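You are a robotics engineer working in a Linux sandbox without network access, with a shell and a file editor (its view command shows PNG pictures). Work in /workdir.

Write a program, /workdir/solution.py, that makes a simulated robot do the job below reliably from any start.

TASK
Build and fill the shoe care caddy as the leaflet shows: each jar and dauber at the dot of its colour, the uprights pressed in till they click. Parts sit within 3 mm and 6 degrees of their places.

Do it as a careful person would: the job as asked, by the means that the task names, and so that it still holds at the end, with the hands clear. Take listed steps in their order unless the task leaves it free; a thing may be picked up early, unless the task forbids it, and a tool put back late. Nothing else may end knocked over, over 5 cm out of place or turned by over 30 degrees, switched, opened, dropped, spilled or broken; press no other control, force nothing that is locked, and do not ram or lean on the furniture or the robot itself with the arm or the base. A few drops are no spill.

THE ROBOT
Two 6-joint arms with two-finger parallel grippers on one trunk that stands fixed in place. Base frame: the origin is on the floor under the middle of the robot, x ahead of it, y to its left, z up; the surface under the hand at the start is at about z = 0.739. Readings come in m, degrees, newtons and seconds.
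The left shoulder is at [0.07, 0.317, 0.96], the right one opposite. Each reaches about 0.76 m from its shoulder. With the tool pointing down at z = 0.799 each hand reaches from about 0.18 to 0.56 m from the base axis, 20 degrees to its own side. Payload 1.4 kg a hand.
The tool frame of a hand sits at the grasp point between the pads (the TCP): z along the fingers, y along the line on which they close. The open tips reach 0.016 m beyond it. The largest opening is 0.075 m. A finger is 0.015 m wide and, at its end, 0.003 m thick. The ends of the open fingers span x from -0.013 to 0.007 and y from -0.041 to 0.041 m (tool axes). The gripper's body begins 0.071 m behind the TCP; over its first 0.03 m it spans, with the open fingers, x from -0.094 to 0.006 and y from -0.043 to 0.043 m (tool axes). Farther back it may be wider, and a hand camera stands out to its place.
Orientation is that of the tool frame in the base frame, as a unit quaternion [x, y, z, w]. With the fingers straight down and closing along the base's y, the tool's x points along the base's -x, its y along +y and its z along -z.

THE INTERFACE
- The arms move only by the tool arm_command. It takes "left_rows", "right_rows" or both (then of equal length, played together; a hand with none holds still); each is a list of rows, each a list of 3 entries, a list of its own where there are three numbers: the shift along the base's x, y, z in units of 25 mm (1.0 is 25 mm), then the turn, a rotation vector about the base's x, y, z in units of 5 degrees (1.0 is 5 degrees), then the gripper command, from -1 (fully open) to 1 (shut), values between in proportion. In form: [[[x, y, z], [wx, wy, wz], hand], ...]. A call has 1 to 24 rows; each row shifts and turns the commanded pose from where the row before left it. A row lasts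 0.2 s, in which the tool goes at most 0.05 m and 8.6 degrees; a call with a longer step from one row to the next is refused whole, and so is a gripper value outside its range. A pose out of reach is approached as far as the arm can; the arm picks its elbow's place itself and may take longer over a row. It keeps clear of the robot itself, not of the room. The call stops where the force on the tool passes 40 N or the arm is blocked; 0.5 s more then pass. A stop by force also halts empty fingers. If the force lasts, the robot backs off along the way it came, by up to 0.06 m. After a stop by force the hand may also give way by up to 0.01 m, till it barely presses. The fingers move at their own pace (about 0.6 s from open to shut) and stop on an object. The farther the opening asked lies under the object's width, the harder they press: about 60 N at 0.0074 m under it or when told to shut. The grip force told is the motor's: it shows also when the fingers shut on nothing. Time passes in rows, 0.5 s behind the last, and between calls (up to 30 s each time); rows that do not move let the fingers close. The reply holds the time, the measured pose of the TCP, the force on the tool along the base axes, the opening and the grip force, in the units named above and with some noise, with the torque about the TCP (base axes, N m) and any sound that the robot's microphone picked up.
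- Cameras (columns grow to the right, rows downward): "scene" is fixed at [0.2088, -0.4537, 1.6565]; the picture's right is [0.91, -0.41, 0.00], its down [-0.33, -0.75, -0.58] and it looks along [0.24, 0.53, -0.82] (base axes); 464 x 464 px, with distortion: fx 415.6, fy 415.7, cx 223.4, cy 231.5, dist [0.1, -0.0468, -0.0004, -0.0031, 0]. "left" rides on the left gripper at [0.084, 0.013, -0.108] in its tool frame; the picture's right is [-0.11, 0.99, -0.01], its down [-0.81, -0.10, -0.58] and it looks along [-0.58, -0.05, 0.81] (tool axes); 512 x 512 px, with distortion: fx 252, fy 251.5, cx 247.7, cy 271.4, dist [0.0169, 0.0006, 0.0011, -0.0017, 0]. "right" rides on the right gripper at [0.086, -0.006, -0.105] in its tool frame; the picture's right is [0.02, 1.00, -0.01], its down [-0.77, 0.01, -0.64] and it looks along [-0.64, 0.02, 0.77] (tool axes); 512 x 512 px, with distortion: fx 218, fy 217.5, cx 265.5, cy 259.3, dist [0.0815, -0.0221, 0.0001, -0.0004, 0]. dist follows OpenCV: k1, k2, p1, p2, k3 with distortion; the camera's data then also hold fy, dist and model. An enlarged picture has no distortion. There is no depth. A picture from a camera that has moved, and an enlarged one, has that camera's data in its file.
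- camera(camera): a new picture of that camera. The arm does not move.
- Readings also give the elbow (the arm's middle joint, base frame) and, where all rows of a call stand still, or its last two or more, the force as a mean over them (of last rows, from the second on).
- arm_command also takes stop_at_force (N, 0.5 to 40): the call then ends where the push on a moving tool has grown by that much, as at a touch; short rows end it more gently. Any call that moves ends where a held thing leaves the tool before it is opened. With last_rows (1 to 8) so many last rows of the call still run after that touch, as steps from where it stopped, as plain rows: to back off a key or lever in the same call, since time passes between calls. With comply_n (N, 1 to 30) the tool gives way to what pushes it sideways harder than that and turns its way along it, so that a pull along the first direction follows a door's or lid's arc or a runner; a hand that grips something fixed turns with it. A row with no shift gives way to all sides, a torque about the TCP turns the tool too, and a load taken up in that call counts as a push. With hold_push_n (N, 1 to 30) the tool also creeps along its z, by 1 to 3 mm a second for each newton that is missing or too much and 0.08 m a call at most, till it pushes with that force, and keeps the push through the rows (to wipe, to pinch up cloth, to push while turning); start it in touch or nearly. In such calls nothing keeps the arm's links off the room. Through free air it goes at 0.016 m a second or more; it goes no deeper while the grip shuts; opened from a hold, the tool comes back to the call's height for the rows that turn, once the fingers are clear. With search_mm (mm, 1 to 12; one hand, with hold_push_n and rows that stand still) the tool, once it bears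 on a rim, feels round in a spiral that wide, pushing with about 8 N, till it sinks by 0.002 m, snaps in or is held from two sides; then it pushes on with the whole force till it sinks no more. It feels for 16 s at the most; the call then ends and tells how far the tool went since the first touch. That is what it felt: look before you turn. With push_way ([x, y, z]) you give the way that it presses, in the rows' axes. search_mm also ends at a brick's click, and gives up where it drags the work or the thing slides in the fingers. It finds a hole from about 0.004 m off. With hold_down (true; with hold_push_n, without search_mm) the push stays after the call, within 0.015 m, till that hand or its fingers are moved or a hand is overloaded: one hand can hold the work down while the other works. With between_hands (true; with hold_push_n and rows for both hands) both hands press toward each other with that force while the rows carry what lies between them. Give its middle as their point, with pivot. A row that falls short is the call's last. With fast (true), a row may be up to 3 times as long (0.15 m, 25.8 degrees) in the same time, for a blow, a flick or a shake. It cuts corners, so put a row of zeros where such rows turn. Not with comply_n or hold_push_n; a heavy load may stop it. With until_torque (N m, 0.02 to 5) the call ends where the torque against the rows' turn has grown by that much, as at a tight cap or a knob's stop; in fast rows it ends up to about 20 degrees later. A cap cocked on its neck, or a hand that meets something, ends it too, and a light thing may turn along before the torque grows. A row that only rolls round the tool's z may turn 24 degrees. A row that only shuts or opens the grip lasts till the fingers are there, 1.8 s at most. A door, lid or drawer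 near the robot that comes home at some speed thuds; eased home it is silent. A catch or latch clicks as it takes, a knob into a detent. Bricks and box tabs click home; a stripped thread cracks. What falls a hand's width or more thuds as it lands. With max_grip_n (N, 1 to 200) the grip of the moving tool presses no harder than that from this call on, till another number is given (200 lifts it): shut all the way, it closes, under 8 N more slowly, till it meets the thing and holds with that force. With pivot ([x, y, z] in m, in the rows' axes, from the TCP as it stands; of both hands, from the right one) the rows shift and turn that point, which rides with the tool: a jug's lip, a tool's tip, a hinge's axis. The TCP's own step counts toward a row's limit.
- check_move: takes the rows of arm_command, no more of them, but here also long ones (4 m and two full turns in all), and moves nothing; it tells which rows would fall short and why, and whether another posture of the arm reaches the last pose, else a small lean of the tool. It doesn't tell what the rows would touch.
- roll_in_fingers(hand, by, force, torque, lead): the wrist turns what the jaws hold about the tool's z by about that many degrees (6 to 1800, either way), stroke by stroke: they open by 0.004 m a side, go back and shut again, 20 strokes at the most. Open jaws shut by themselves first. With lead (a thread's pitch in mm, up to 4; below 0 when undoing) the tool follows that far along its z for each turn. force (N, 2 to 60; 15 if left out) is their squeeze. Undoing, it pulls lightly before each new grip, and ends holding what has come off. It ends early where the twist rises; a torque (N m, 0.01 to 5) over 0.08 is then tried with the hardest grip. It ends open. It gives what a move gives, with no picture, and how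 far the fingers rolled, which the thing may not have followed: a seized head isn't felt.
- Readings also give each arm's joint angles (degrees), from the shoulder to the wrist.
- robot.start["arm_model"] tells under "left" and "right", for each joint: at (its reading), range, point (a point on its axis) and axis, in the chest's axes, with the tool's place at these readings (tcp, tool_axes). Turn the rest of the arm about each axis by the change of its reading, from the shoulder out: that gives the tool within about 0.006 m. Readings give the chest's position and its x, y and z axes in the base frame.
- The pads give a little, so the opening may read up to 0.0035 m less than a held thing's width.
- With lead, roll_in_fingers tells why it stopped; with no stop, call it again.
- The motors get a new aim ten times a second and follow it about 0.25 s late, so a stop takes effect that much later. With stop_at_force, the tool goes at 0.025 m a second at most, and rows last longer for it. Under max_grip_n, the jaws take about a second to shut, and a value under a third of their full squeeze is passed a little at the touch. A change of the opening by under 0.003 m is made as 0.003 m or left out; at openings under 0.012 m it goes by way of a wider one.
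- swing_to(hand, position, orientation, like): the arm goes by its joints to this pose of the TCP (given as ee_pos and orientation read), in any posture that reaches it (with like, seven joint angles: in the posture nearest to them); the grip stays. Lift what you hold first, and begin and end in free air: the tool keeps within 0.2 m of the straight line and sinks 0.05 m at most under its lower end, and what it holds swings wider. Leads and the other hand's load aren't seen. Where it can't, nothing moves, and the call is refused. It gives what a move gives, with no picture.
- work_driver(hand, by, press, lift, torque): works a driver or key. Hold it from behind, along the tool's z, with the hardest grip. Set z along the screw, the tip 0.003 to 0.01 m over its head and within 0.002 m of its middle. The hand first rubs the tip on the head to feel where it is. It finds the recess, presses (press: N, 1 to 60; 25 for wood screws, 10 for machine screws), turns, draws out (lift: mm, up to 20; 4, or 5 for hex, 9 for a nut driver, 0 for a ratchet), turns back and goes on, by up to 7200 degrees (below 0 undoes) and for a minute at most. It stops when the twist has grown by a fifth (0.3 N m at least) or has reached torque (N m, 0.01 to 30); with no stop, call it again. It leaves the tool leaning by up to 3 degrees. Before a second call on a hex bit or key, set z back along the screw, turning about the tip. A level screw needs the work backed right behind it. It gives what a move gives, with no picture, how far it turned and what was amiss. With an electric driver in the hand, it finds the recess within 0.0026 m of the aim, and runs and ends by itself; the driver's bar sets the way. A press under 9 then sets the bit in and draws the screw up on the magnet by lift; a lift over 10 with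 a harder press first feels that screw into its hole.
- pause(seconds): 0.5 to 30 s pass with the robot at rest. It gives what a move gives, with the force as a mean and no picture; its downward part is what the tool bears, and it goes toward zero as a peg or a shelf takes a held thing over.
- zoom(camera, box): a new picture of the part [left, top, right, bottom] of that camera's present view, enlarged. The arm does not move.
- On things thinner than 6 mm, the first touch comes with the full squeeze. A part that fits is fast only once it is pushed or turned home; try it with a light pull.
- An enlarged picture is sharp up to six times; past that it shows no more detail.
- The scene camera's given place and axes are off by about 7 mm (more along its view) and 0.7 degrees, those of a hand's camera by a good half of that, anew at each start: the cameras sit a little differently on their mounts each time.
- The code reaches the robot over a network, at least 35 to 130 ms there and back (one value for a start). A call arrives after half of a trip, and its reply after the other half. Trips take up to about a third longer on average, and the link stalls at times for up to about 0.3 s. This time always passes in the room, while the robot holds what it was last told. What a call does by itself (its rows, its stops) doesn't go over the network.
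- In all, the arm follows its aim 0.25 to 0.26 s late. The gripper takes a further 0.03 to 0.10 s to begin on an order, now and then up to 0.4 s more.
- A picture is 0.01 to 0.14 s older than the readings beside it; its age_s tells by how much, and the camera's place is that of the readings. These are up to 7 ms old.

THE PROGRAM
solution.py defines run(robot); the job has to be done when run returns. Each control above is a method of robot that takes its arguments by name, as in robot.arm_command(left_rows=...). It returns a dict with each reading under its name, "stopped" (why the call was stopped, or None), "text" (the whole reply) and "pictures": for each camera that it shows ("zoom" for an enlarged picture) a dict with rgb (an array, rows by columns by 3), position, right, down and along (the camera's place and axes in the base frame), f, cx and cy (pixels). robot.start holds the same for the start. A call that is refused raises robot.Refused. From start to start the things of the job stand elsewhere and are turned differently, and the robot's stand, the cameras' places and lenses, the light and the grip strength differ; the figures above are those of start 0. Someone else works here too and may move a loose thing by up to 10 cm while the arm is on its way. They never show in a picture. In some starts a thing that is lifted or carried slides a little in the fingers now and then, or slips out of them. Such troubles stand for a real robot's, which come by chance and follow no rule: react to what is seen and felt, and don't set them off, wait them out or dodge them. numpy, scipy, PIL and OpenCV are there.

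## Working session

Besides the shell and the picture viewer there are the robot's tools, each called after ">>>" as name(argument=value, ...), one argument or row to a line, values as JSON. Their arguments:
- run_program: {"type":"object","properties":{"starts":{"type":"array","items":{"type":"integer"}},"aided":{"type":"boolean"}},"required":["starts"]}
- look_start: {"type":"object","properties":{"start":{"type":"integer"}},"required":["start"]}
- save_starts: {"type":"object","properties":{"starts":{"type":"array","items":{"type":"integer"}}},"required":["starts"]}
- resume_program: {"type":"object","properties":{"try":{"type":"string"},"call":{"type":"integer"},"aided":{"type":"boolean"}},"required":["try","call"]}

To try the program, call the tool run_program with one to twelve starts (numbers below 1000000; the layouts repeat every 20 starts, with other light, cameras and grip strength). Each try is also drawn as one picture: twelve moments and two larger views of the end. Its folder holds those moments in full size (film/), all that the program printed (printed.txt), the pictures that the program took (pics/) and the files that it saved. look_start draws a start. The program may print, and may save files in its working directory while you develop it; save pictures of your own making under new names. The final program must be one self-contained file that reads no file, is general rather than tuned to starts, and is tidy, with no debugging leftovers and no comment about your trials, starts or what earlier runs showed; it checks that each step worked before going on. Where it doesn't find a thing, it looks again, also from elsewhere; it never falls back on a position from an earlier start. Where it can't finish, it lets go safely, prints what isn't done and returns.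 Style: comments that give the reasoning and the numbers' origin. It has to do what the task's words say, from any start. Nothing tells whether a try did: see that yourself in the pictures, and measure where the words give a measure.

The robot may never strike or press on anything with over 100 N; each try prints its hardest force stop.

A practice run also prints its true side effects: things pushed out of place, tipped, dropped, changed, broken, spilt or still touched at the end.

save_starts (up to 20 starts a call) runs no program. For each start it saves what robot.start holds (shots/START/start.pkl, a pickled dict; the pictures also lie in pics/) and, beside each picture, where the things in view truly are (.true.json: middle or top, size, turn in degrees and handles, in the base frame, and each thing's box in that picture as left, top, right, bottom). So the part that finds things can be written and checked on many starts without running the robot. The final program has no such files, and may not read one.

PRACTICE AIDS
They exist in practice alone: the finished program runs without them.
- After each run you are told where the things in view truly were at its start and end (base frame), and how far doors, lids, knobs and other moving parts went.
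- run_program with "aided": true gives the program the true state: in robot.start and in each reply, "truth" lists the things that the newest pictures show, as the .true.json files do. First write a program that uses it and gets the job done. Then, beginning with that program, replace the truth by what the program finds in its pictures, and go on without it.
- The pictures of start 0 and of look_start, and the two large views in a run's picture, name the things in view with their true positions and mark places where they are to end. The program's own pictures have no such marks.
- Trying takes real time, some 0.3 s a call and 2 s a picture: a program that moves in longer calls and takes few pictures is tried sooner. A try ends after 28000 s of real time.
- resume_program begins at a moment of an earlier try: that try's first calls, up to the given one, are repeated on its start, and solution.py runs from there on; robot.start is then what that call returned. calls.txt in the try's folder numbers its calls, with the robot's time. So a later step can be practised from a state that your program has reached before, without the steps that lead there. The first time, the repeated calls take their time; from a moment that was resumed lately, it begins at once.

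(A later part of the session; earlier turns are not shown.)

View /workdir/tmp/a.png

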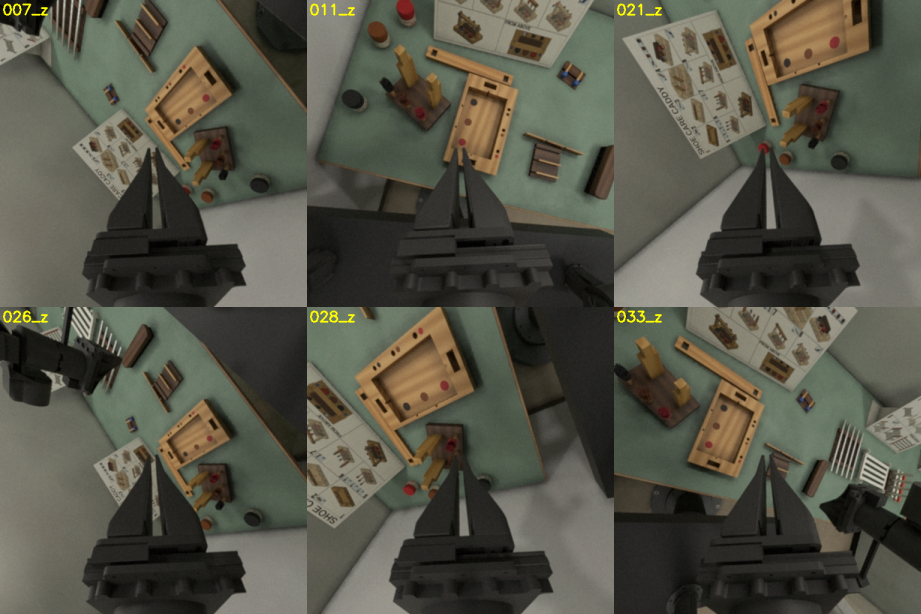

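```bash
cd /workdir && cat src/60_find.py
```

```text
# ------------------------------------------------------------------------------------------------
# Finding the parts: colour tells where one may be, and its edges prove it and place it.
# ------------------------------------------------------------------------------------------------
# Typical looks, lit and shaded, taken from pictures: tint (red, blue) and log brightness, each less
# the table's in the same picture, which takes out the light's and the camera's cast.
LOOKS = {"table": [(0, 0, 0), (0, 0, -0.5)],
         "pale": [(0.14, 0.07, 0.2), (0.13, 0.05, -0.3)],
         "black": [(0.12, 0.08, -1.25), (0.13, 0, -2.2)],
         "wood": [(0.35, -0.2, 0.25), (0.46, -0.33, 0), (0.47, -0.42, -0.4), (0.48, -0.53, -1)],
         "dark wood": [(0.33, 0, -0.35), (0.42, -0.12, -0.6), (0.35, -0.15, -1.1)],
         "brown": [(0.58, -0.24, -0.1), (0.66, -0.42, -0.4), (0.65, -0.25, -0.9)],
         "red": [(1, 0.1, -0.2), (1.35, 0.25, -0.1), (1.5, 0.25, -0.8)],
         "blue": [(-0.3, 0.5, -0.4)]}
PAINTS = list(LOOKS)
BOX_TINT = (0.4, -0.26)
UNSEEN = 0
# The right shape in the right place mostly matches to 0.8 and more, a wrong one seldom to 0.7.
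FOUND, SURE = 0.7, 0.78
# Tall things hide others, and a small one could be seen in a piece of a large one.
SEARCH_ORDER = ("upright", "bar", "brush", "jar", "dauber", "long divider", "short divider", "peg")
Candidate = collections.namedtuple("Candidate", "score pose racked askew")
CELL_PLACES = MAP_ORIGIN + CELL * np.moveaxis(np.indices(MAP_CELLS), 0, -1)


def learn_table_colour(room, views):
    """Each camera's colour for the table, from a circle round the box, most of which is bare."""
    round_box = circle(room.box.pose[:3, 3], room.box.shape.radius + 0.02)
    box_rim = apply(room.box.pose, grid((-120, 120), (-60, -50, 30, 50), [BOX_HEIGHT]) * room.scale * MM)
    for arm in room.arms:
        table, wood = (np.vstack([view.colours_at(points)[view.shows(points)] for view in views if view.arm is arm])
                       for points in (round_box, box_rim))
        arm.table_tint = np.median(tint(table), 0)
        arm.table_light = np.median(table.max(1))
        # The table's own colour varies as much as the box's, so half of their mismatch is laid to it.
        arm.tint_bias = (np.median(tint(wood), 0) - arm.table_tint - BOX_TINT) / 2


def paint_labels(room, view, lenience):
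    """For every second pixel, a bit for each paint that it may have; the robot is blanked out."""
    rgb = view.rgb[::2, ::2]
    tints, light = tint(rgb) - view.arm.table_tint, rgb.max(-1) + np.float32(4)
    bare = length(tints) < 0.08
    usual = np.percentile(light[bare], 60) if bare.mean() > 0.05 else view.arm.table_light
    # Shade changes the brightness about five times as much as the tint.
    features = np.dstack([tints, 0.2 * np.log(light / usual)])
    unbiased = features - np.float32((*view.arm.tint_bias, 0))
    misses = np.array([np.min([length((features if paint == "table" else unbiased) - look)
                               for look in np.float32(np.multiply(looks, (1, 1, 0.2)))], 0)
                       for paint, looks in LOOKS.items()])
    # Woods differ among themselves as much as from the brown cream, so a near second counts too.
    slack = np.reshape([0.12 * (paint in ("wood", "dark wood", "brown")) for paint in PAINTS], (-1, 1, 1))
    slack = np.maximum(slack + lenience * (misses.argmin(0) != PAINTS.index("table")), 0)
    labels = np.packbits(misses <= misses.min(0) + slack, axis=0, bitorder="little")[0]
    coarse = np.arange(3, view.size, 8)
    blocked = ~in_sight(view.pose[:3, 3], view.on_level(grid(coarse, coarse), room.table + 0.02),
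                        view.balls, [room.stand])
    blocked = ndimage.binary_dilation(blocked.reshape(len(coarse), -1).T, iterations=2)
    labels[cv2.resize(blocked.astype(np.uint8), labels.shape) > 0] = UNSEEN
    return labels


def onto_map(view, picture, height, interpolation):
    """A picture from this view, of any size, as it falls on the map cells at this height."""
    plane = np.array([(0, CELL, 0, 0), (CELL, 0, 0, 0), (*MAP_ORIGIN, height, 1)]).T
    local = (inverse(view.pose) @ plane)[:3]
    lens = np.array([(view.focal, 0, view.centre[0]), (0, view.focal, view.centre[1]),
                     (0, 0, view.size / len(picture))])
    cells = cv2.warpPerspective(picture, lens @ local, MAP_CELLS[::-1], borderValue=UNSEEN,
                                flags=interpolation | cv2.WARP_INVERSE_MAP)
    rows, columns = np.ogrid[:MAP_CELLS[0], :MAP_CELLS[1]]
    cells[local[Z, 0] * columns < -local[Z, 1] * rows - local[Z, 2]] = UNSEEN   # behind the camera
    return cells


class Overview:
    """Views laid over each other on level planes. They agree where a surface lies in the plane."""

    def __init__(self, room, views, lenience=0.0):
        self.room, self.views = room, list(views)
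        for view in views:
            if lenience not in view.labels:
                view.labels[lenience] = paint_labels(room, view, lenience)
        self.labels = {view: view.labels[lenience] for view in views}

    def layer(self, view, height, hiding):
        """The view's labels on the map cells at this height, but for those behind the given things."""
        layer = onto_map(view, self.labels[view], height, cv2.INTER_NEAREST)
        eye = view.pose[:3, 3]
        for corners in (apply(thing.pose, solid) for thing in hiding for solid in thing.shape.solids):
            if height < corners[:, Z].max() < eye[Z] - 0.01:
                stretch = (eye[Z] - height) / (eye[Z] - np.maximum(corners[:, 2:], height))
                fill_cells(layer, eye + stretch * (corners - eye), UNSEEN)
        return layer

    def share(self, paint, heights, hiding, if_unseen):
        """For each map cell, the share of the views that see this paint there at all these heights."""
        layers = np.array([[self.layer(view, height, hiding) for height in heights] for view in self.views])
        return (((layers >> PAINTS.index(paint) & 1).all(1).sum(0, np.float32) + 0.5 * if_unseen)
                / ((layers != UNSEEN).all(1).sum(0, np.float32) + 0.5))

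    def painted(self, view, part, poses):
        """For each of these poses, the share of the part that has one of its paints in the view."""
        paints = {part.colour if paint == "cream" else paint for paint in part.shape.paints if paint}
        inner = np.vstack([0.6 * solid[::len(solid) // 8] + 0.4 * solid.mean(0)
                           for solid, paint in zip(part.shape.solids, part.shape.paints) if paint])
        pixels = np.clip(view.pixels(apply(inverse(view.pose) @ poses, inner)), 0, view.size - 1)
        labels = self.labels[view][tuple(pixels.T[::-1].astype(int) // 2)]
        return np.mean(labels & sum(1 << PAINTS.index(paint) for paint in paints) > 0, 0)

    def edges_on_table(self):
        """The places and normals of the edges at the table's height; others blur in the mean."""
        slopes, count = np.zeros((2, *MAP_CELLS, 3), np.float32), np.full((*MAP_CELLS, 1), 0.5)
        for view in self.views:
            shown = self.layer(view, self.room.table, self.room.things()) != UNSEEN
            shown = cv2.erode(shown.astype(np.uint8), np.ones((9, 9)))[..., None]
            slopes += shown * slopes_of(onto_map(view, view.rgb, self.room.table, cv2.INTER_LINEAR))
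            count += shown
        edges, normals = edges_of(slopes / count)
        return CELL_PLACES[edges], normals[:, ::-1]

    def guesses(self, part, rest, count):
        """The likeliest poses for a part resting this way, with a score of up to 1 for each."""
        shape = part.shape
        rest = shift(place(rest, shape.middle) * (-1, -1, 0) + self.room.table * UP) @ rest
        reach = np.arange(-int(shape.radius / CELL) - 6, int(shape.radius / CELL) + 7) * CELL
        plan = grid(reach, reach)

        def inside(height, paint=None):
            points = apply(inverse(rest), np.c_[plan, np.full(len(plan), height)])
            chosen = [paint in (None, each) for each in shape.paints]
            return (shape.distances(points)[:, chosen] < 0).any(1)

        # Cut each piece a little under its top: its paint should fill the cut and end at its rim.
        # On that plane its sides smear towards the camera, and on a lower one away from it, so what
        # both planes have in common is the cut alone.
        floor = self.room.table + part.kind.rack * part.racked
        spans = [np.maximum(apply(rest, solid)[:, Z], floor) for solid in shape.solids]
        hiding, cuts = self.room.things([part]), []
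        for paint, top, bottom in {(paint, round(z.max(), 3), round(z.min(), 3))
                                   for paint, z in zip(shape.paints, spans) if paint}:
            high = max(top - 4 * MM, (top + bottom) / 2)
            cut = inside(high, paint)
            if (cut & ~inside(high + 8 * MM)).sum() > 0.25 * cut.sum():
                away = ndimage.distance_transform_edt(~cut.reshape(len(reach), -1)).ravel() * CELL
                share = self.share(part.colour if paint == "cream" else paint,
                                   (high, max(bottom + top - high, high - 20 * MM)), hiding, 0.35)
                cuts.append((share, plan[cut], plan[(away > 4 * MM) & (away < 10 * MM)]))

        # Only places that put the largest cut's middle on the right paint are scored.
        share, cut, _ = max(cuts, key=lambda each: len(each[1]))
        stride = 1 if len(cut) < 400 else 2
        likely = (ndimage.maximum_filter(share, 3) > 0.4) & ~footprints(hiding, 0)
        places = CELL_PLACES[::stride, ::stride][likely[::stride, ::stride]]
        # Tall things may hide a corner of the table, but its wooden rim looks just like a divider.
        places = places[beyond(self.room.table_edges, places) < (-0.015 if "divider" in part.name else 0.15)]
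        alike = len(part.kind.turns) if abs(rest[Z, Z]) > 0.99 else 1
        yaws = np.arange(0, 2 * np.pi / alike, min(4 * MM / shape.radius, 10 * DEG))
        found = []
        for turn in spin(Z, yaws[:1] if alike > 2 else yaws):
            middles = places - turn[:2, :2] @ cut.mean(0)
            scores = np.mean([sign * 2 * plane[cells_at(middles[:, None] + probes[::len(probes) // 40 + 1]
                                                        @ turn[:2, :2].T)].mean(1)
                              for plane, *both in cuts for sign, probes in zip((1, -1), both)], 0)
            for _ in range(count if len(scores) else 0):
                best = np.argmax(scores)
                found.append((scores[best], shift((*middles[best], 0)) @ turn @ rest))
                scores[length(middles - middles[best]) < 0.02] = 0
        guesses = []
        for score, pose in sorted(found, key=lambda guess: -guess[0]):
            if score > 0.15 and all(length(place(pose - other, shape.middle)) > 0.02 for _, other in guesses):
                guesses.append((score, pose))
        return guesses[:count]


def best_views(views, points, hiding, count):
    """The views that show the points largest, from sides as different as may be."""
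    rays = np.array([view.pose[:3, 3] for view in views]) - points.mean(0)
    worth = np.array([view.shows(points, hiding).mean() ** 2 * view.focal for view in views]) / length(rays)
    chosen = []
    while len(chosen) < count and worth.max() > 0:
        best = np.argmax(worth)
        chosen.append(views[best])
        worth *= np.minimum(length(unit(rays) - unit(rays[best])) / 0.4 + 0.05, 1)
        worth[best] = 0
    return chosen


def is_taken(room, part, pose):
    """Whether this pose puts the part on its known twin or inside another thing, whose edges it borrows."""
    cores = apply(pose, np.array([solid.mean(0) for solid in part.shape.solids]))
    return any(np.mean(thing.distance(cores) < 0) > 0.6
               or thing.kind is part.kind and length(place(pose, part.shape.middle) - thing.middle) < 6 * MM
               for thing in room.things(but=[part]))


def fit_resting(room, part, views, millimetres, tries):
    """Fits a resting part that is about so far off its pose. Returns the match and the pose.

    From one view, the pose is such that the part lies right for that view's hand, errors and all.
    """
    hiding = room.obstacles(but=[part])
    views = best_views(views, apply(part.pose, part.kind.balls[:, :3]), hiding, 5)
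    if not views:
        return 0, part.pose
    if part.askew:
        link = Link(part.pose, spread(millimetres, millimetres * MM / part.shape.arms / DEG),
                    part.pose @ shift(part.shape.middle))
    else:
        # Parts in a rack have a little play, and a round part shows no turn about its own axis.
        loose = 1.5 if part.kind.rack else 0.3
        reach = length((part.corners - part.middle)[:, :2]).max()
        yaw = 0.1 if len(part.kind.turns) > 2 and abs(part.pose[Z, Z]) > 0.9 else millimetres * MM / reach / DEG
        link = Link(part.pose, spread((millimetres, millimetres, loose), (loose, loose, yaw)), shift(part.middle))
    cameras = [Link(view.pose, CAMERA_SPREAD) for view in views]

    def fit_once(tolerance):
        sights = [Sight(view, part.shape, camera, [link], hiding, room.table + part.kind.rack * part.racked + MM)
                  for view, camera in zip(views, cameras)]
        fit(sights, tolerance, 0.5 * MM)
        return match(sights)

    best_of(tries, link, [link, *cameras], lambda: fit_once(np.clip(millimetres / 2, 3, 10) * MM), 0.85)
    if is_taken(room, part, link.pose):
        return 0, part.pose
    return fit_once(MM), (views[0].pose @ inverse(cameras[0].pose) @ link.pose if len(views) == 1 else link.pose)


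def search_resting(room, part, views, millimetres):
    """Like fit_resting, but it tries farther off as well unless the match is a good one."""
    fits = []
    for reach in (millimetres, 2 * millimetres + 3):
        if not any(edges > SURE for edges, _ in fits):
            fits.append(fit_resting(room, part, views, reach, min(3 * reach, 60)))
    return max(fits, key=lambda each: each[0])


def fit_table_edge(room, views, start, end):
    """The match and the ends of the straight edge that runs near these two points on the table."""
    along = end - start
    pose = shift((*(start + end) / 2, room.table)) @ spin(Z, np.arctan2(along[Y], along[X]))
    shape = Shape(1, Piece([-UP[None]], [np.outer((-0.5, 0.5, 0, 0), (length(along) / MM, 0, 0))]))
    link, hiding = Link(pose, spread((0.01, 10, 0.01), (0.01, 0.01, 1))), room.obstacles()
    sights = [Sight(view, shape, Link(view.pose, CAMERA_SPREAD / 3), [link], hiding)
              for view in best_views(views, apply(pose, shape.points[::20]), hiding, 6)]

    def fit_once():
        fit(sights, 6 * MM, MM)
        return match(sights)

    return best_of(16, link, [link], fit_once) if sights else 0, apply(link.pose, shape.points[[0, -1]])[:, :2]


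def table_ends(room, overview):
    """Where the table may end to the left and the right, by edges alone: a wall may have its colour."""
< truncated lines 255-275 >
... overview.share("table", [room.table], room.things(), room.bare)
    patches, _ = ndimage.label(ndimage.binary_opening(share > 0.6, iterations=5))
    sure = (patches > 0) & (np.bincount(patches.ravel())[patches] * CELL ** 2 > 0.01)
    top = ConvexHull(CELL_PLACES[sure | footprints(room.things(), 15 * MM)])
    # Colour gives the outline only to 15 mm, and jars stand that near a wall, so long sides are fitted.
    outline = cv2.approxPolyDP(top.points[top.vertices].astype(np.float32), 0.015, True)[:, 0]
    # Things hide much of the table's ends, and these have shown as long edges already.
    for enough, guesses in ((0.52, table_ends(room, overview)), (FOUND, zip(outline, np.roll(outline, -1, 0)))):
        for start, end in guesses:
            # The side that the robot stands at has no wall. Elsewhere a slit of 5 to 8 mm shows.
            if length(end - start) > 0.25 and line_through(start, end)[2] < -0.3:
                edges, ends = fit_table_edge(room, overview.views, start, end)
                if edges > enough:
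                    room.sides.append((edges, ends + 5 * MM * line_through(*ends)[:2]))
    # Of all fits of one side the best counts, unless a part lies beyond it.
    middles, points, sides = np.array([thing.middle for thing in room.things()]), [top.points, FREE_AT_FIRST], []
    for _, ends in sorted(room.sides, key=lambda side: -side[0]):
        line = line_through(*ends)
        if all(line[:2] @ side[:2] < 0.7 for side in sides) and beyond(line[None], middles).max() < 0:
            points.append(ends)
            sides.append(line)
    room.table_edges = np.vstack([top.equations, *sides])
    room.walls = np.vstack([ConvexHull(np.vstack(points)).equations, *sides])


def footprints(things, margin):
    """The map cells that lie under these things or within the margin of them."""
    outside = np.ones(MAP_CELLS, np.uint8)
    for thing in things:
        fill_cells(outside, thing.corners, 0)
    return cv2.distanceTransform(outside, cv2.DIST_L2, 5) <= margin / CELL


def map_clutter(room, overview):
    """Whatever is neither bare table nor a part of the kit is in the way."""
    racked = [part for part in room.things() if part.racked]
    bare = ndimage.binary_opening(overview.share("table", [room.table], room.things(), room.bare) > 0.2, iterations=2)
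    bare = ndimage.binary_closing(bare | footprints(room.things(racked), 15 * MM), iterations=3)
    # No view reaches the table right behind a part; a patch that ends there is taken to be bare.
    patches, _ = ndimage.label(~bare)
    away = ~footprints(room.things(racked), 0.07) | footprints(racked, 0)
    room.bare = (bare | ~np.isin(patches, patches[away])) & (beyond(room.walls, CELL_PLACES) < 0)
    # Heights are not seen. Rods and boards lie under 35 mm; a wide patch may be the standing leaflet.
    heights = np.minimum(35 * MM + ndimage.distance_transform_edt(~room.bare) * CELL, TALLEST)
    for part in sorted(racked, key=lambda part: part.kind.rack):
        room.racks[footprints([part], 45 * MM)] = part.kind.rack
    cluttered = ~room.bare & (beyond(room.table_edges, CELL_PLACES) < -15 * MM)
    room.clutter = ndimage.maximum_filter(np.where(room.racks, room.racks, heights) * cluttered, 5)


def close_views(room, part, eyes=()):
    """Two enlarged views of a part from different sides, and not from those of the given eyes."""
    arm = min(room.free_arms(), key=lambda arm: length(part.middle - arm.shoulder))
    room.park(arm.other)
    points, views = apply(part.pose, part.kind.balls[:, :3]), []
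    for _ in range(2):
        go_and_view(room, arm, points, [part], [*eyes, *(view.pose[:3, 3] for view in views)])
        views.append(arm.look_at(points, 0.03))
    return views


def slot_evidence(room, part, views):
    """Above zero if a short divider's slot shows at the end where its pose has it, else below.

    Through the slot one sees the rack or the table, unlike the wood on both sides of it.
    """
    evidence = 0.0
    for view in views:
        face = np.sign(place(inverse(part.pose), view.pose[:3, 3])[X]) * DIVIDER_THICKNESS / 2
        spots = grid([face], SHORT_SLOT_Y + np.array([-5.8, -1.7, 0, 1.7, 5.8]), (11.5, 12.3, 13.1))
        ends = [apply(part.pose, spots * (1, end, 1) * room.scale * MM) for end in (1, -1)]
        if view.shows(np.vstack(ends), room.obstacles([part])).all():
            for sign, points in zip((1, -1), ends):
                colours = np.log(view.colours_at(points) + 8).reshape(5, 3, 3).mean(1)
                evidence += sign * length(colours[1:4, None] - colours[[0, 4]]).min(1).mean()
    return evidence


def find_slot(room, part, views):
    """Turns a short divider's pose end for end if its slot shows at the other end."""
    evidence = slot_evidence(room, part, views)
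    # A view of its face gives 0.5 and more; from above or along it the slot hardly shows.
    if abs(evidence) < 0.4:
        evidence += slot_evidence(room, part, close_views(room, part, part.middle + part.pose[:3, (Y, Z)].T))
    if evidence < 0:
        part.pose = part.pose @ END_FOR_END


def look_closely(room, part, millimetres, other_views=(), flips=FLIPS[:1]):
    """The match if the part rests within about that distance of its pose, which is corrected; else 0."""
    views, start, middle, fits = close_views(room, part), part.pose, shift(part.shape.middle), []
    for part.pose in start @ middle @ flips @ inverse(middle):
        fits.append(search_resting(room, part, [*views, *other_views], millimetres))
    edges, pose = max(fits, key=lambda each: each[0])
    print("CLOSE", part.name, round(edges, 2), (difference(start, pose) / spread(1, 1)).round()[[0, 1, 5]], *[round(each[0], 2) for each in fits[:len(fits) // 4 * 4]])
    part.pose = pose if edges > FOUND else start
    if edges > FOUND and part.kind.name == "short divider" and part.racked:
        find_slot(room, part, views)
    return edges if edges > FOUND else 0


def level_candidates(room, overview, part, rests):
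    """The places on the table or in a rack that the overview suggests for a part."""
    for rest in rests:
        part.racked, part.askew = part.kind.rack > 0 and rest is part.kind.rests[0], False
        # Colour does not tell how a standing upright is turned, nor which way round the box is.
        unclear = {"upright": range(0, 180, 30), "box": (0, 180)} if rest[Z, Z] > 0.9 else {}
        turns = spin(Z, np.radians(unclear.get(part.kind.name, [0])))
        for colour, guess in overview.guesses(part, rest, 4 + min(len(part.refuted), 4)):
            fits = []
            for part.pose in guess @ turns:
                fits.append(fit_resting(room, part, overview.views, 3, 1 + 2 // len(turns)))
            edges, part.pose = max(fits, key=lambda each: each[0])
            # Once the racks are mapped, a part can stand in one only there.
            rackless = part.racked and part.lost_at is not None and not room.racks[cells_at(part.middle)]
            if not rackless and can_lie_so(room, part):
                # The kit is laid out round its box; far things are more likely to be something else.
                yield Candidate(colour + edges - 0.5 * length(part.middle - room.box.middle), part.pose, part.racked, False)


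def can_lie_so(room, part):
    """Not if it reaches into the table or another thing."""
    points = apply(part.pose, part.kind.balls[:, :3])
    gaps = [points[:, Z] - room.table, *(thing.distance(points) for thing in room.things([part]))]
    return np.percentile(np.min(gaps, 0), 5) > -3 * MM


def new_edge_distances(room, view):
    """For each of eight directions, the pixels' distances from such an edge that no known thing explains."""
    edges, normals = edges_of(slopes_of(view.rgb))
    ways = np.full(edges.shape, np.nan)
    ways[edges] = np.arctan2(normals[:, X], -normals[:, Y])
    for thing in room.things():
        points = apply(inverse(view.pose) @ thing.pose, thing.shape.points)
        index = thing.shape.edges_seen_from(place(inverse(thing.pose), view.pose[:3, 3]))
        for pixel in view.pixels(points[index]).astype(int):
            cv2.circle(ways, pixel, 2, np.nan, cv2.FILLED)
    alike = [np.abs(np.sin(ways - way)) < np.sin(20 * DEG) for way in np.arange(8) * np.pi / 8]
    return np.array([cv2.distanceTransform(np.uint8(~each), cv2.DIST_L2, 3) for each in alike])


def tumbled_guesses(room, overview, part):
    """The likeliest poses for a part that fell near where it was lost, onto anything and on any face."""
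    shape, middle = part.shape, shift(part.shape.middle)
    below = (*place(part.lost_at, shape.middle)[:2], room.table)
    views = best_views(overview.views, circle(below + 0.04 * UP, 0.08), room.things(), 6)
    distances = [new_edge_distances(room, view) for view in views]
    tops = np.full(MAP_CELLS, room.table)
    solids = [apply(thing.pose, solid) for thing in room.things() for solid in thing.shape.solids]
    for solid in sorted(solids, key=lambda solid: solid[:, Z].max()):
        fill_cells(tops, solid, solid[:, Z].max())

    def best(poses, window):
        """Of poses that are turned about alike, the one with the best edges and colour, with its score."""
        scores = np.zeros(len(poses))
        for view, distance in zip(views, distances):
            local = inverse(view.pose) @ poses
            index = shape.edges_seen_from(inverse(local[0])[:3, 3])
            index = index[np.searchsorted(np.cumsum(rarity(shape.steps[index])), np.arange(0.01, 1, 0.025))]
            pixels = view.pixels(apply(local, shape.points[index]))
            runs = view.pixels(apply(local, shape.points[index] + shape.steps[index])) - pixels
            ways = np.rint(np.arctan2(runs[..., Y], runs[..., X]) * 8 / np.pi).astype(int) % 8
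            columns, rows = np.moveaxis(np.rint(np.clip(pixels, 0, view.size - 1)).astype(int), -1, 0)
            misses = distance[ways, rows, columns] * local[:, Z, 3:] / view.focal
            scores += np.exp(-(misses / window) ** 2).mean(1) + 0.4 * overview.painted(view, part, poses)
        return scores.max(), poses[scores.argmax()]

    def landings(rest):
        """Poses in one random turn, each let down till it touches something; racks add to that."""
        turn = spin(Z, RANDOM.uniform(0, 2 * np.pi)) @ strays(1, spread(0, RANDOM.uniform(0, 30)))[0] @ rest
        poses = shift(below - place(turn, shape.middle)) @ strays(400, spread((60, 60, 0), 0)) @ turn
        points = apply(poses, part.kind.balls[:, :3])
        lifts = (tops[cells_at(points)] - points[..., Z]).max(1) + RANDOM.exponential(4 * MM, len(poses))
        return shift(np.outer(lifts - 2 * MM, UP)) @ poses

    # The best of many landings are shaken ever less, and judged ever more strictly.
    found = [best(landings(rest), 6 * MM) for rest in RANDOM.choice(part.kind.rests, 600) @ RANDOM.choice(part.kind.flips, 600)]
    for count, millimetres in ((150, 6), (60, 4), (40, 3), (30, 2), (20, 1.5)):
        sigma = spread(millimetres, millimetres * MM / shape.arms / DEG)
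        found = [best(pose @ middle @ strays(200, np.outer(np.linspace(0, 1.3, 200), sigma)) @ inverse(middle),
                      (millimetres / 2 + 2) * MM)
                 for _, pose in sorted(found, key=lambda each: -each[0])[:count]]
    return [pose for _, pose in found]


def askew_candidates(room, overview, part):
    """A part that slipped or was knocked may have come to lie in its seat, or on other things."""
    part.racked, part.askew = False, True
    for index, part.pose in enumerate([room.box.pose @ part.goal, *tumbled_guesses(room, overview, part)]):
        edges, part.pose = fit_resting(room, part, overview.views, 2, 3)
        if index == 0 or can_lie_so(room, part):
            views = best_views(overview.views, part.corners, room.things([part]), 5)
            colour = sum(overview.painted(view, part, part.pose[None])[0] for view in views) / max(len(views), 1)
            yield Candidate(colour / 2 + edges, part.pose, False, True)


def find_part(room, overview, part, rests):
    """Whether a close look bears out one of the likeliest places for the part."""
    candidates, looks, flips = list(level_candidates(room, overview, part, rests)), 3, FLIPS[:1]
    if part.lost_at is not None:
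        # Only a close look tells by slots or a label which way up a part is that fell.
        candidates, looks, flips = [*candidates, *askew_candidates(room, overview, part)], 5, part.kind.flips

    def promise(candidate):
        middle = place(candidate.pose, part.shape.middle)
        return candidate.score - 0.15 * sum(length(middle - other) < 0.02 for other in part.refuted)

    best = Candidate(0, None, False, False)
    for _ in range(min(looks, len(candidates))):
        candidates.sort(key=promise)
        _, part.pose, part.racked, part.askew = candidates.pop()
        with contextlib.suppress(Trouble):
            if (edges := look_closely(room, part, 3, overview.views, flips)) > best.score:
                best = Candidate(edges, part.pose, part.racked, part.askew)
        if best.score > SURE:
            break
        part.refuted.append(part.middle)
    _, part.pose, part.racked, part.askew = best
    return part.pose is not None


def is_there(room, overview, part):
    edges, pose = fit_resting(room, part, overview.views, 3, 3)
    if edges > FOUND:
        part.pose = pose
    return edges > FOUND or look_closely(room, part, 6)


def take_stock(room, views):
    """Checks where everything is, finds what is not there, and maps the free table."""
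    overview, box_pose = Overview(room, views), room.box.pose
    find_walls(room, overview)
    if not (is_there(room, overview, room.box) or find_part(room, overview, room.box, room.box.kind.rests)):
        room.box.pose = box_pose
        raise Trouble("the box is not to be found")
    for part in room.things(but=[room.box]):
        if not is_there(room, overview, part):
            part.lose(part.pose)
    # First as they were laid out; then fallen over too, with colours told apart strictly and loosely.
    for fallen, lenience in ((False, 0), (True, -0.1), (True, 0.1)):
        for part in sorted(room.parts, key=lambda part: SEARCH_ORDER.index(part.kind.name)):
            rests = part.kind.rests if fallen or part.lost_at is not None else part.kind.rests[:1]
            if part.pose is None:
                find_part(room, Overview(room, views, lenience), part, rests)
    find_walls(room, overview)
    map_clutter(room, overview)


def look_everywhere(room, views, count):
    """Surveys the table and takes stock; from more places if a part is still missing."""
    for _ in range(2):
        for arm in room.arms:
            room.park(arm)
        # A missing part may be anywhere, and a jar on the rim of the box is 80 mm high.
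        room.clutter = np.maximum(room.clutter, 0.09)
        take_stock(room, survey(room, views, count))
        if all(part.pose is not None for part in room.parts):
            break
```

```bash
cd /workdir && cat src/50_room.py && cat src/10_geometry.py && cat src/00_head.py
```

```text
# ------------------------------------------------------------------------------------------------
# What is known of the room, and how the arms get through it.
# ------------------------------------------------------------------------------------------------
CELL = 2 * MM                               # of the maps of the table
MAP_ORIGIN = np.array([-0.05, -0.85])       # the maps cover what the arms reach ahead of the robot
MAP_CELLS = (480, 850)
TALLEST = 0.19                              # an upright in its stand, and 25 mm to spare
ARMS_APART = 22 * MM                        # the robot refuses to bring them within 16 mm
PARKED = (10, -12, 13, 77, 0, 0)            # hand high and drawn in, in front of its shoulder
# Free of walls before anything is seen: the robot's own stand and the space between its hands.
FREE_AT_FIRST = np.array([(x, side * y) for side in (-1, 1)
                          for x, y in ((-0.25, 0.44), (0.16, 0.44), (0.36, 0.36), (0.54, 0.2))])


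class Thing:
    def __init__(self, name, shape, pose=None):
        self.name, self.shape, self.pose = name, shape, pose

    @property
    def middle(self):
        return place(self.pose, self.shape.middle)

    @property
    def corners(self):
        return apply(self.pose, self.shape.corners)

    def distance(self, points):
        return self.shape.distances(apply(inverse(self.pose), points)).min(-1)


class Part(Thing):
    """A part of the kit. Once it is in the box, it moves with the box."""

    def __init__(self, kind, colour=None, goal=None):
        self.box = None
        super().__init__(f"{colour} {kind.name}" if colour else kind.name, kind.shape)
        self.kind, self.colour = kind, colour
        self.goal = goal            # its place in the box's frame
        self.racked = False         # standing in its rack
        self.askew = False          # not level on the table, so it may be tilted in any way
        self.lost_at = None         # its last pose before it went missing
        self.refuted = []           # the places where it seemed to be and was not
        self.mates = []             # the parts that it goes onto or into
        self.done = False
        self.click_force = 0        # the push at which an upright's catch took
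        self.in_hand = None         # its pose in the tool's frame while it is held

    @property
    def pose(self):
        return self.box.pose @ self.local if self.box else self.local

    @pose.setter
    def pose(self, pose):
        self.local = inverse(self.box.pose) @ pose if self.box else pose

    def tie_to(self, box):
        self.box, self.pose = box, self.pose

    def lose(self, last_pose):
        self.box, self.pose, self.done, self.lost_at = None, None, False, last_pose


def cells_at(points):
    """Indices into the maps of the table."""
    index = np.clip(np.rint((points[..., :2] - MAP_ORIGIN) / CELL), 0, np.array(MAP_CELLS) - 1)
    return tuple(np.moveaxis(index.astype(int), -1, 0))


def fill_cells(cells, points, value):
    """Fills the outline of the points on a map."""
    outline = np.rint((points[:, 1::-1] - MAP_ORIGIN[::-1]) / CELL).astype(np.int32)
    cv2.fillConvexPoly(cells, cv2.convexHull(outline), value)


def line_through(start, end):
    """An edge of an outline that runs anticlockwise: its outward normal and its offset."""
    outward = unit(end - start)[::-1] * (1, -1)
    return np.r_[outward, -start @ outward]


def beyond(edges, points):
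    """How far each point is outside a convex outline on the table; negative inside."""
    return (points[..., :2] @ edges[:, :2].T + edges[:, 2]).max(-1)


def gap_between(balls, others):
    """The narrowest gap between each set of balls and one other set."""
    centres = balls[..., :3].astype(np.float32)
    squares = ((centres ** 2).sum(-1)[..., None] + (others[:, :3] ** 2).sum(-1).astype(np.float32)
               - 2 * centres @ others[:, :3].T.astype(np.float32))
    return ((np.sqrt(np.maximum(squares, 0)) - others[:, 3].astype(np.float32)).min(-1)
            - balls[..., 3]).min(-1)


def gap_to_things(balls, things, plenty=0.05):
    """The narrowest gap between each set of balls and the things, if it is less than plenty."""
    gaps = np.full(balls.shape[:-1], plenty)
    for thing in things:
        near = length(balls[..., :3] - thing.middle) - balls[..., 3] < thing.shape.radius + plenty
        near &= balls[..., Z] - balls[..., 3] < thing.corners[:, Z].max() + plenty
        gaps[near] = np.minimum(gaps[near], thing.distance(balls[near][:, :3]) - balls[near][:, 3])
    return gaps.min(-1)


class Room:
    def __init__(self, robot):
        self.catches = Catches()
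        self.arms = left, right = Arm(robot, "left", self.catches), Arm(robot, "right", self.catches)
        left.other, right.other = right, left
        self.table = 0.739          # as the robot's description has it, till it is measured
        self.scale = 1.0
        self.box = Thing("box", box_shape(self.scale))
        self.parts = []
        self.walls = self.table_edges = ConvexHull(FREE_AT_FIRST).equations
        self.sides = []                                 # each fit of a wall: its match and its ends
        self.clutter = np.full(MAP_CELLS, TALLEST)      # heights of what is not a part of the kit
        self.racks = np.zeros(MAP_CELLS)                # heights of the racks that parts stood in
        self.bare = np.zeros(MAP_CELLS, bool)           # where the table is known to be empty
        # The robot's platform, its column, its mast and the feet of its arms, from pictures of the robot.
        self.stand = Thing("stand", Shape(1, blocks([
            (-90, 158, -433, 433, 800, 862), (-90, 90, -90, 90, 600, 800), (-75, 30, -45, 45, 862, 1700),
            (5, 125, 235, 365, 862, 990), (5, 125, -365, -235, 862, 990)])), np.eye(4))

    def things(self, but=()):
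        """The box and the parts that rest at a known place."""
        held = [arm.held for arm in self.arms]
        return [thing for thing in [self.box, *self.parts]
                if thing.pose is not None and thing not in held and thing not in but]

    def obstacles(self, but=()):
        """All that stands in the way of a look or a load."""
        return [*self.things(but), self.stand]

    def gap_to_room(self, balls, small=8 * MM):
        """Gap to the table, the walls and the clutter.

        Fingertips work right beside the parts, closer than the clutter is mapped, so low clutter
        does not count for their small balls, and they may graze the table. Nor do the 3 mm count by
        which the walls are put too near.
        """
        clutter, fine = self.clutter[cells_at(balls)], balls[..., 3] < small
        above = balls[..., Z] - self.table - clutter * (~fine | (clutter > 0.07)) + 2 * MM * fine
        return (np.minimum(above, 3 * MM * fine - beyond(self.walls, balls)) - balls[..., 3]).min(-1)

    def clearance(self, arm, joints, width, other=None, but=()):
        """The narrowest gap round the arm in each posture; other is the other arm's balls."""
        balls = arm.balls(joints, width)
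        hand, upper_arm = balls[..., :HAND_COUNT, :], balls[..., HAND_COUNT:HAND_COUNT + 5, :]
        if other is None:
            other = arm.other.present_balls()
        camera = hand[..., -1:, :]
        folded = (length(camera[..., :3] - upper_arm[..., :3]) - camera[..., 3] - upper_arm[..., 3])
        # The robot keeps the hand, where it believes that to be, 16 mm off its stand. The links are
        # flat, so their balls may reach 20 mm into it.
        believed = carry_balls(arm.stated(joints), arm.hand_balls(0)[FINGER_COUNT // 2:])
        itself = np.minimum.reduce([gap_between(balls, other) - ARMS_APART, folded.min(-1) - 15 * MM,
                                    gap_to_things(believed, [self.stand], 0.09) - 16 * MM,
                                    gap_to_things(hand, [self.stand], 0.09) - 8 * MM,
                                    gap_to_things(balls[..., HAND_COUNT + 3:, :], [self.stand]) + 20 * MM])
        return np.minimum.reduce([self.gap_to_room(balls), gap_to_things(balls, self.things(but)),
                                  itself])

    def route_clearance(self, arm, joints):
        """Like clearance, with what the hand holds."""
        gaps = self.clearance(arm, joints, arm.width if arm.held else max(arm.width, arm.opening))
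        if arm.held:
            load = arm.load_balls(joints)
            gaps = np.minimum.reduce([
                gaps, self.gap_to_room(load, 0), gap_to_things(load, self.obstacles()),
                gap_between(load, arm.other.present_balls())])
        return gaps

    def route(self, arm, goal):
        """Postures that lead to the goal: straight if that is clear, else by way of others."""
        ends = np.array([arm.joints, goal])
        at_ends = self.route_clearance(arm, ends) - 2 * MM
        tools = arm.frames(ends)[-1]

        def is_clear(postures, caution=1.0):
            steps = joint_steps(postures, 2.5 * DEG)
            away = length(arm.frames(steps)[-1][:, None, :3, 3] - tools[:, :3, 3])
            # The arm trails its aim and cuts corners: 18 mm, less only where it sets out or arrives.
            needed = np.minimum((at_ends + 0.1 * away).min(1), 18 * MM)
            return (self.route_clearance(arm, steps) > needed - (1 - caution) * np.abs(needed)).all()

        if is_clear(ends):
            return [goal]
        # A detour rises from both ends, draws in by leaning the upper arm back, and strays at random.
        for caution, wildness in itertools.product((1, 0.6), np.linspace(0.1, 1.5, 200)):
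            rise, draw_in = RANDOM.uniform(0, min(1, 3 * wildness), (2, 3, 1))
            turns = (draw_in * (0, -25, 8, 10, 0, 0)
                     + RANDOM.normal(size=(3, 6)) * wildness * np.array([[4], [15], [4]]))
            detour = np.linspace(*arm.joints_for(shift(0.14 * rise[:2] * UP) @ tools), 3) + turns * DEG
            detour = np.clip(detour, JOINT_LOW + 4 * DEG, JOINT_HIGH - 4 * DEG)
            if is_clear([arm.joints, *detour, goal], caution):
                return [*detour, goal]
        raise NoWay(f"there is no clear way for the {arm.name} arm")

    def travel(self, arm, goal):
        if np.abs(goal - arm.joints).max() > 1.5 * DEG:
            arm.sweep(self.route(arm, goal))

    def travel_to_best(self, arm, postures, worth):
        """Goes to the posture of most worth that there is a way to."""
        for goal in postures[np.argsort(-worth / (1 + 3 * arm.shunned(postures)))[:6]]:
            with contextlib.suppress(NoWay):
                return self.travel(arm, goal)
        raise NoWay(f"there is no place for the {arm.name} hand to look from")

    def park(self, arm):
        try:
            self.travel(arm, arm.mirrored(PARKED))
        except NoWay:
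            for each in (arm.other, arm):
                self.travel(each, each.mirrored(PARKED))

    def free_arms(self):
        return [arm for arm in self.arms if not arm.held]
# ------------------------------------------------------------------------------------------------
# Poses are 4 x 4 matrices in metres and radians. Most helpers also take whole stacks of them.
# ------------------------------------------------------------------------------------------------
MM = 0.001
DEG = np.pi / 180
X, Y, Z = 0, 1, 2
UP = np.array([0.0, 0.0, 1.0])
RANDOM = np.random.default_rng(0)
inverse = np.linalg.inv


def length(vectors):
    return np.linalg.norm(vectors, axis=-1)


def unit(vectors):
    return vectors / (length(vectors)[..., None] + 1e-12)


def shift(step):
    step = np.asarray(step, float)
    pose = np.tile(np.eye(4), step.shape[:-1] + (1, 1))
    pose[..., :3, 3] = step
    return pose


def spin(axis, angle):
    angle = np.asarray(angle, float)
    pose = np.tile(np.eye(4), angle.shape + (1, 1))
    u, v = (axis + 1) % 3, (axis + 2) % 3
    pose[..., u, u] = pose[..., v, v] = np.cos(angle)
    pose[..., v, u] = np.sin(angle)
    pose[..., u, v] = -np.sin(angle)
    return pose


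def strays(count, sigma):
    """Random poses round the origin, with these six standard deviations."""
    changes = RANDOM.normal(size=(count, 6)) * sigma
    poses = shift(changes[:, :3])
    poses[:, :3, :3] = Rotation.from_rotvec(changes[:, 3:]).as_matrix()
    return poses


def place(pose, point):
    """One point, carried by a pose or by each pose of a stack."""
    return pose[..., :3, :3] @ np.asarray(point, float) + pose[..., :3, 3]


def apply(pose, points):
    """A list of points, carried by a pose or by each pose of a stack."""
    return points @ np.swapaxes(pose[..., :3, :3], -1, -2) + pose[..., None, :3, 3]


def nudge(change):
    """The pose for six numbers: a shift and a rotation vector."""
    pose = shift(change[:3])
    pose[:3, :3] = cv2.Rodrigues(np.array(change[3:], float))[0]
    return pose


def twist(pose):
    """The six numbers of a pose; undoes nudge."""
    return np.r_[pose[:3, 3], Rotation.from_matrix(pose[:3, :3]).as_rotvec()]


def difference(start, end):
    """Shift and turn from one pose to another, along the base's axes."""
    return np.r_[end[:3, 3] - start[:3, 3], twist(end @ inverse(start))[3:]]


def advance(pose, change):
    """A pose shifted, and turned about its own origin, along the base's axes; undoes difference."""
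    return shift(pose[:3, 3]) @ nudge(change) @ shift(-pose[:3, 3]) @ pose


def heading(pose):
    return np.arctan2(pose[..., Y, X], pose[..., X, X])


def spread(millimetres, degrees):
    """Six standard deviations from one or three for the shift and one or three for the turn."""
    return np.r_[np.ones(3) * millimetres * MM, np.ones(3) * degrees * DEG]


def grid(*axes):
    """All combinations of the given values, one in each row."""
    return np.array(list(itertools.product(*axes)), float)
"""Build and fill the shoe care caddy."""
import collections
import contextlib
import functools
import itertools
import re

import cv2
import numpy as np
from scipy import ndimage
from scipy.optimize import least_squares
from scipy.spatial import ConvexHull
from scipy.spatial.transform import Rotation


class Trouble(Exception):
    """A step did not work. The text says what was seen or felt."""


class NoWay(Trouble):
    """A move could not be planned, so nothing has moved."""
```

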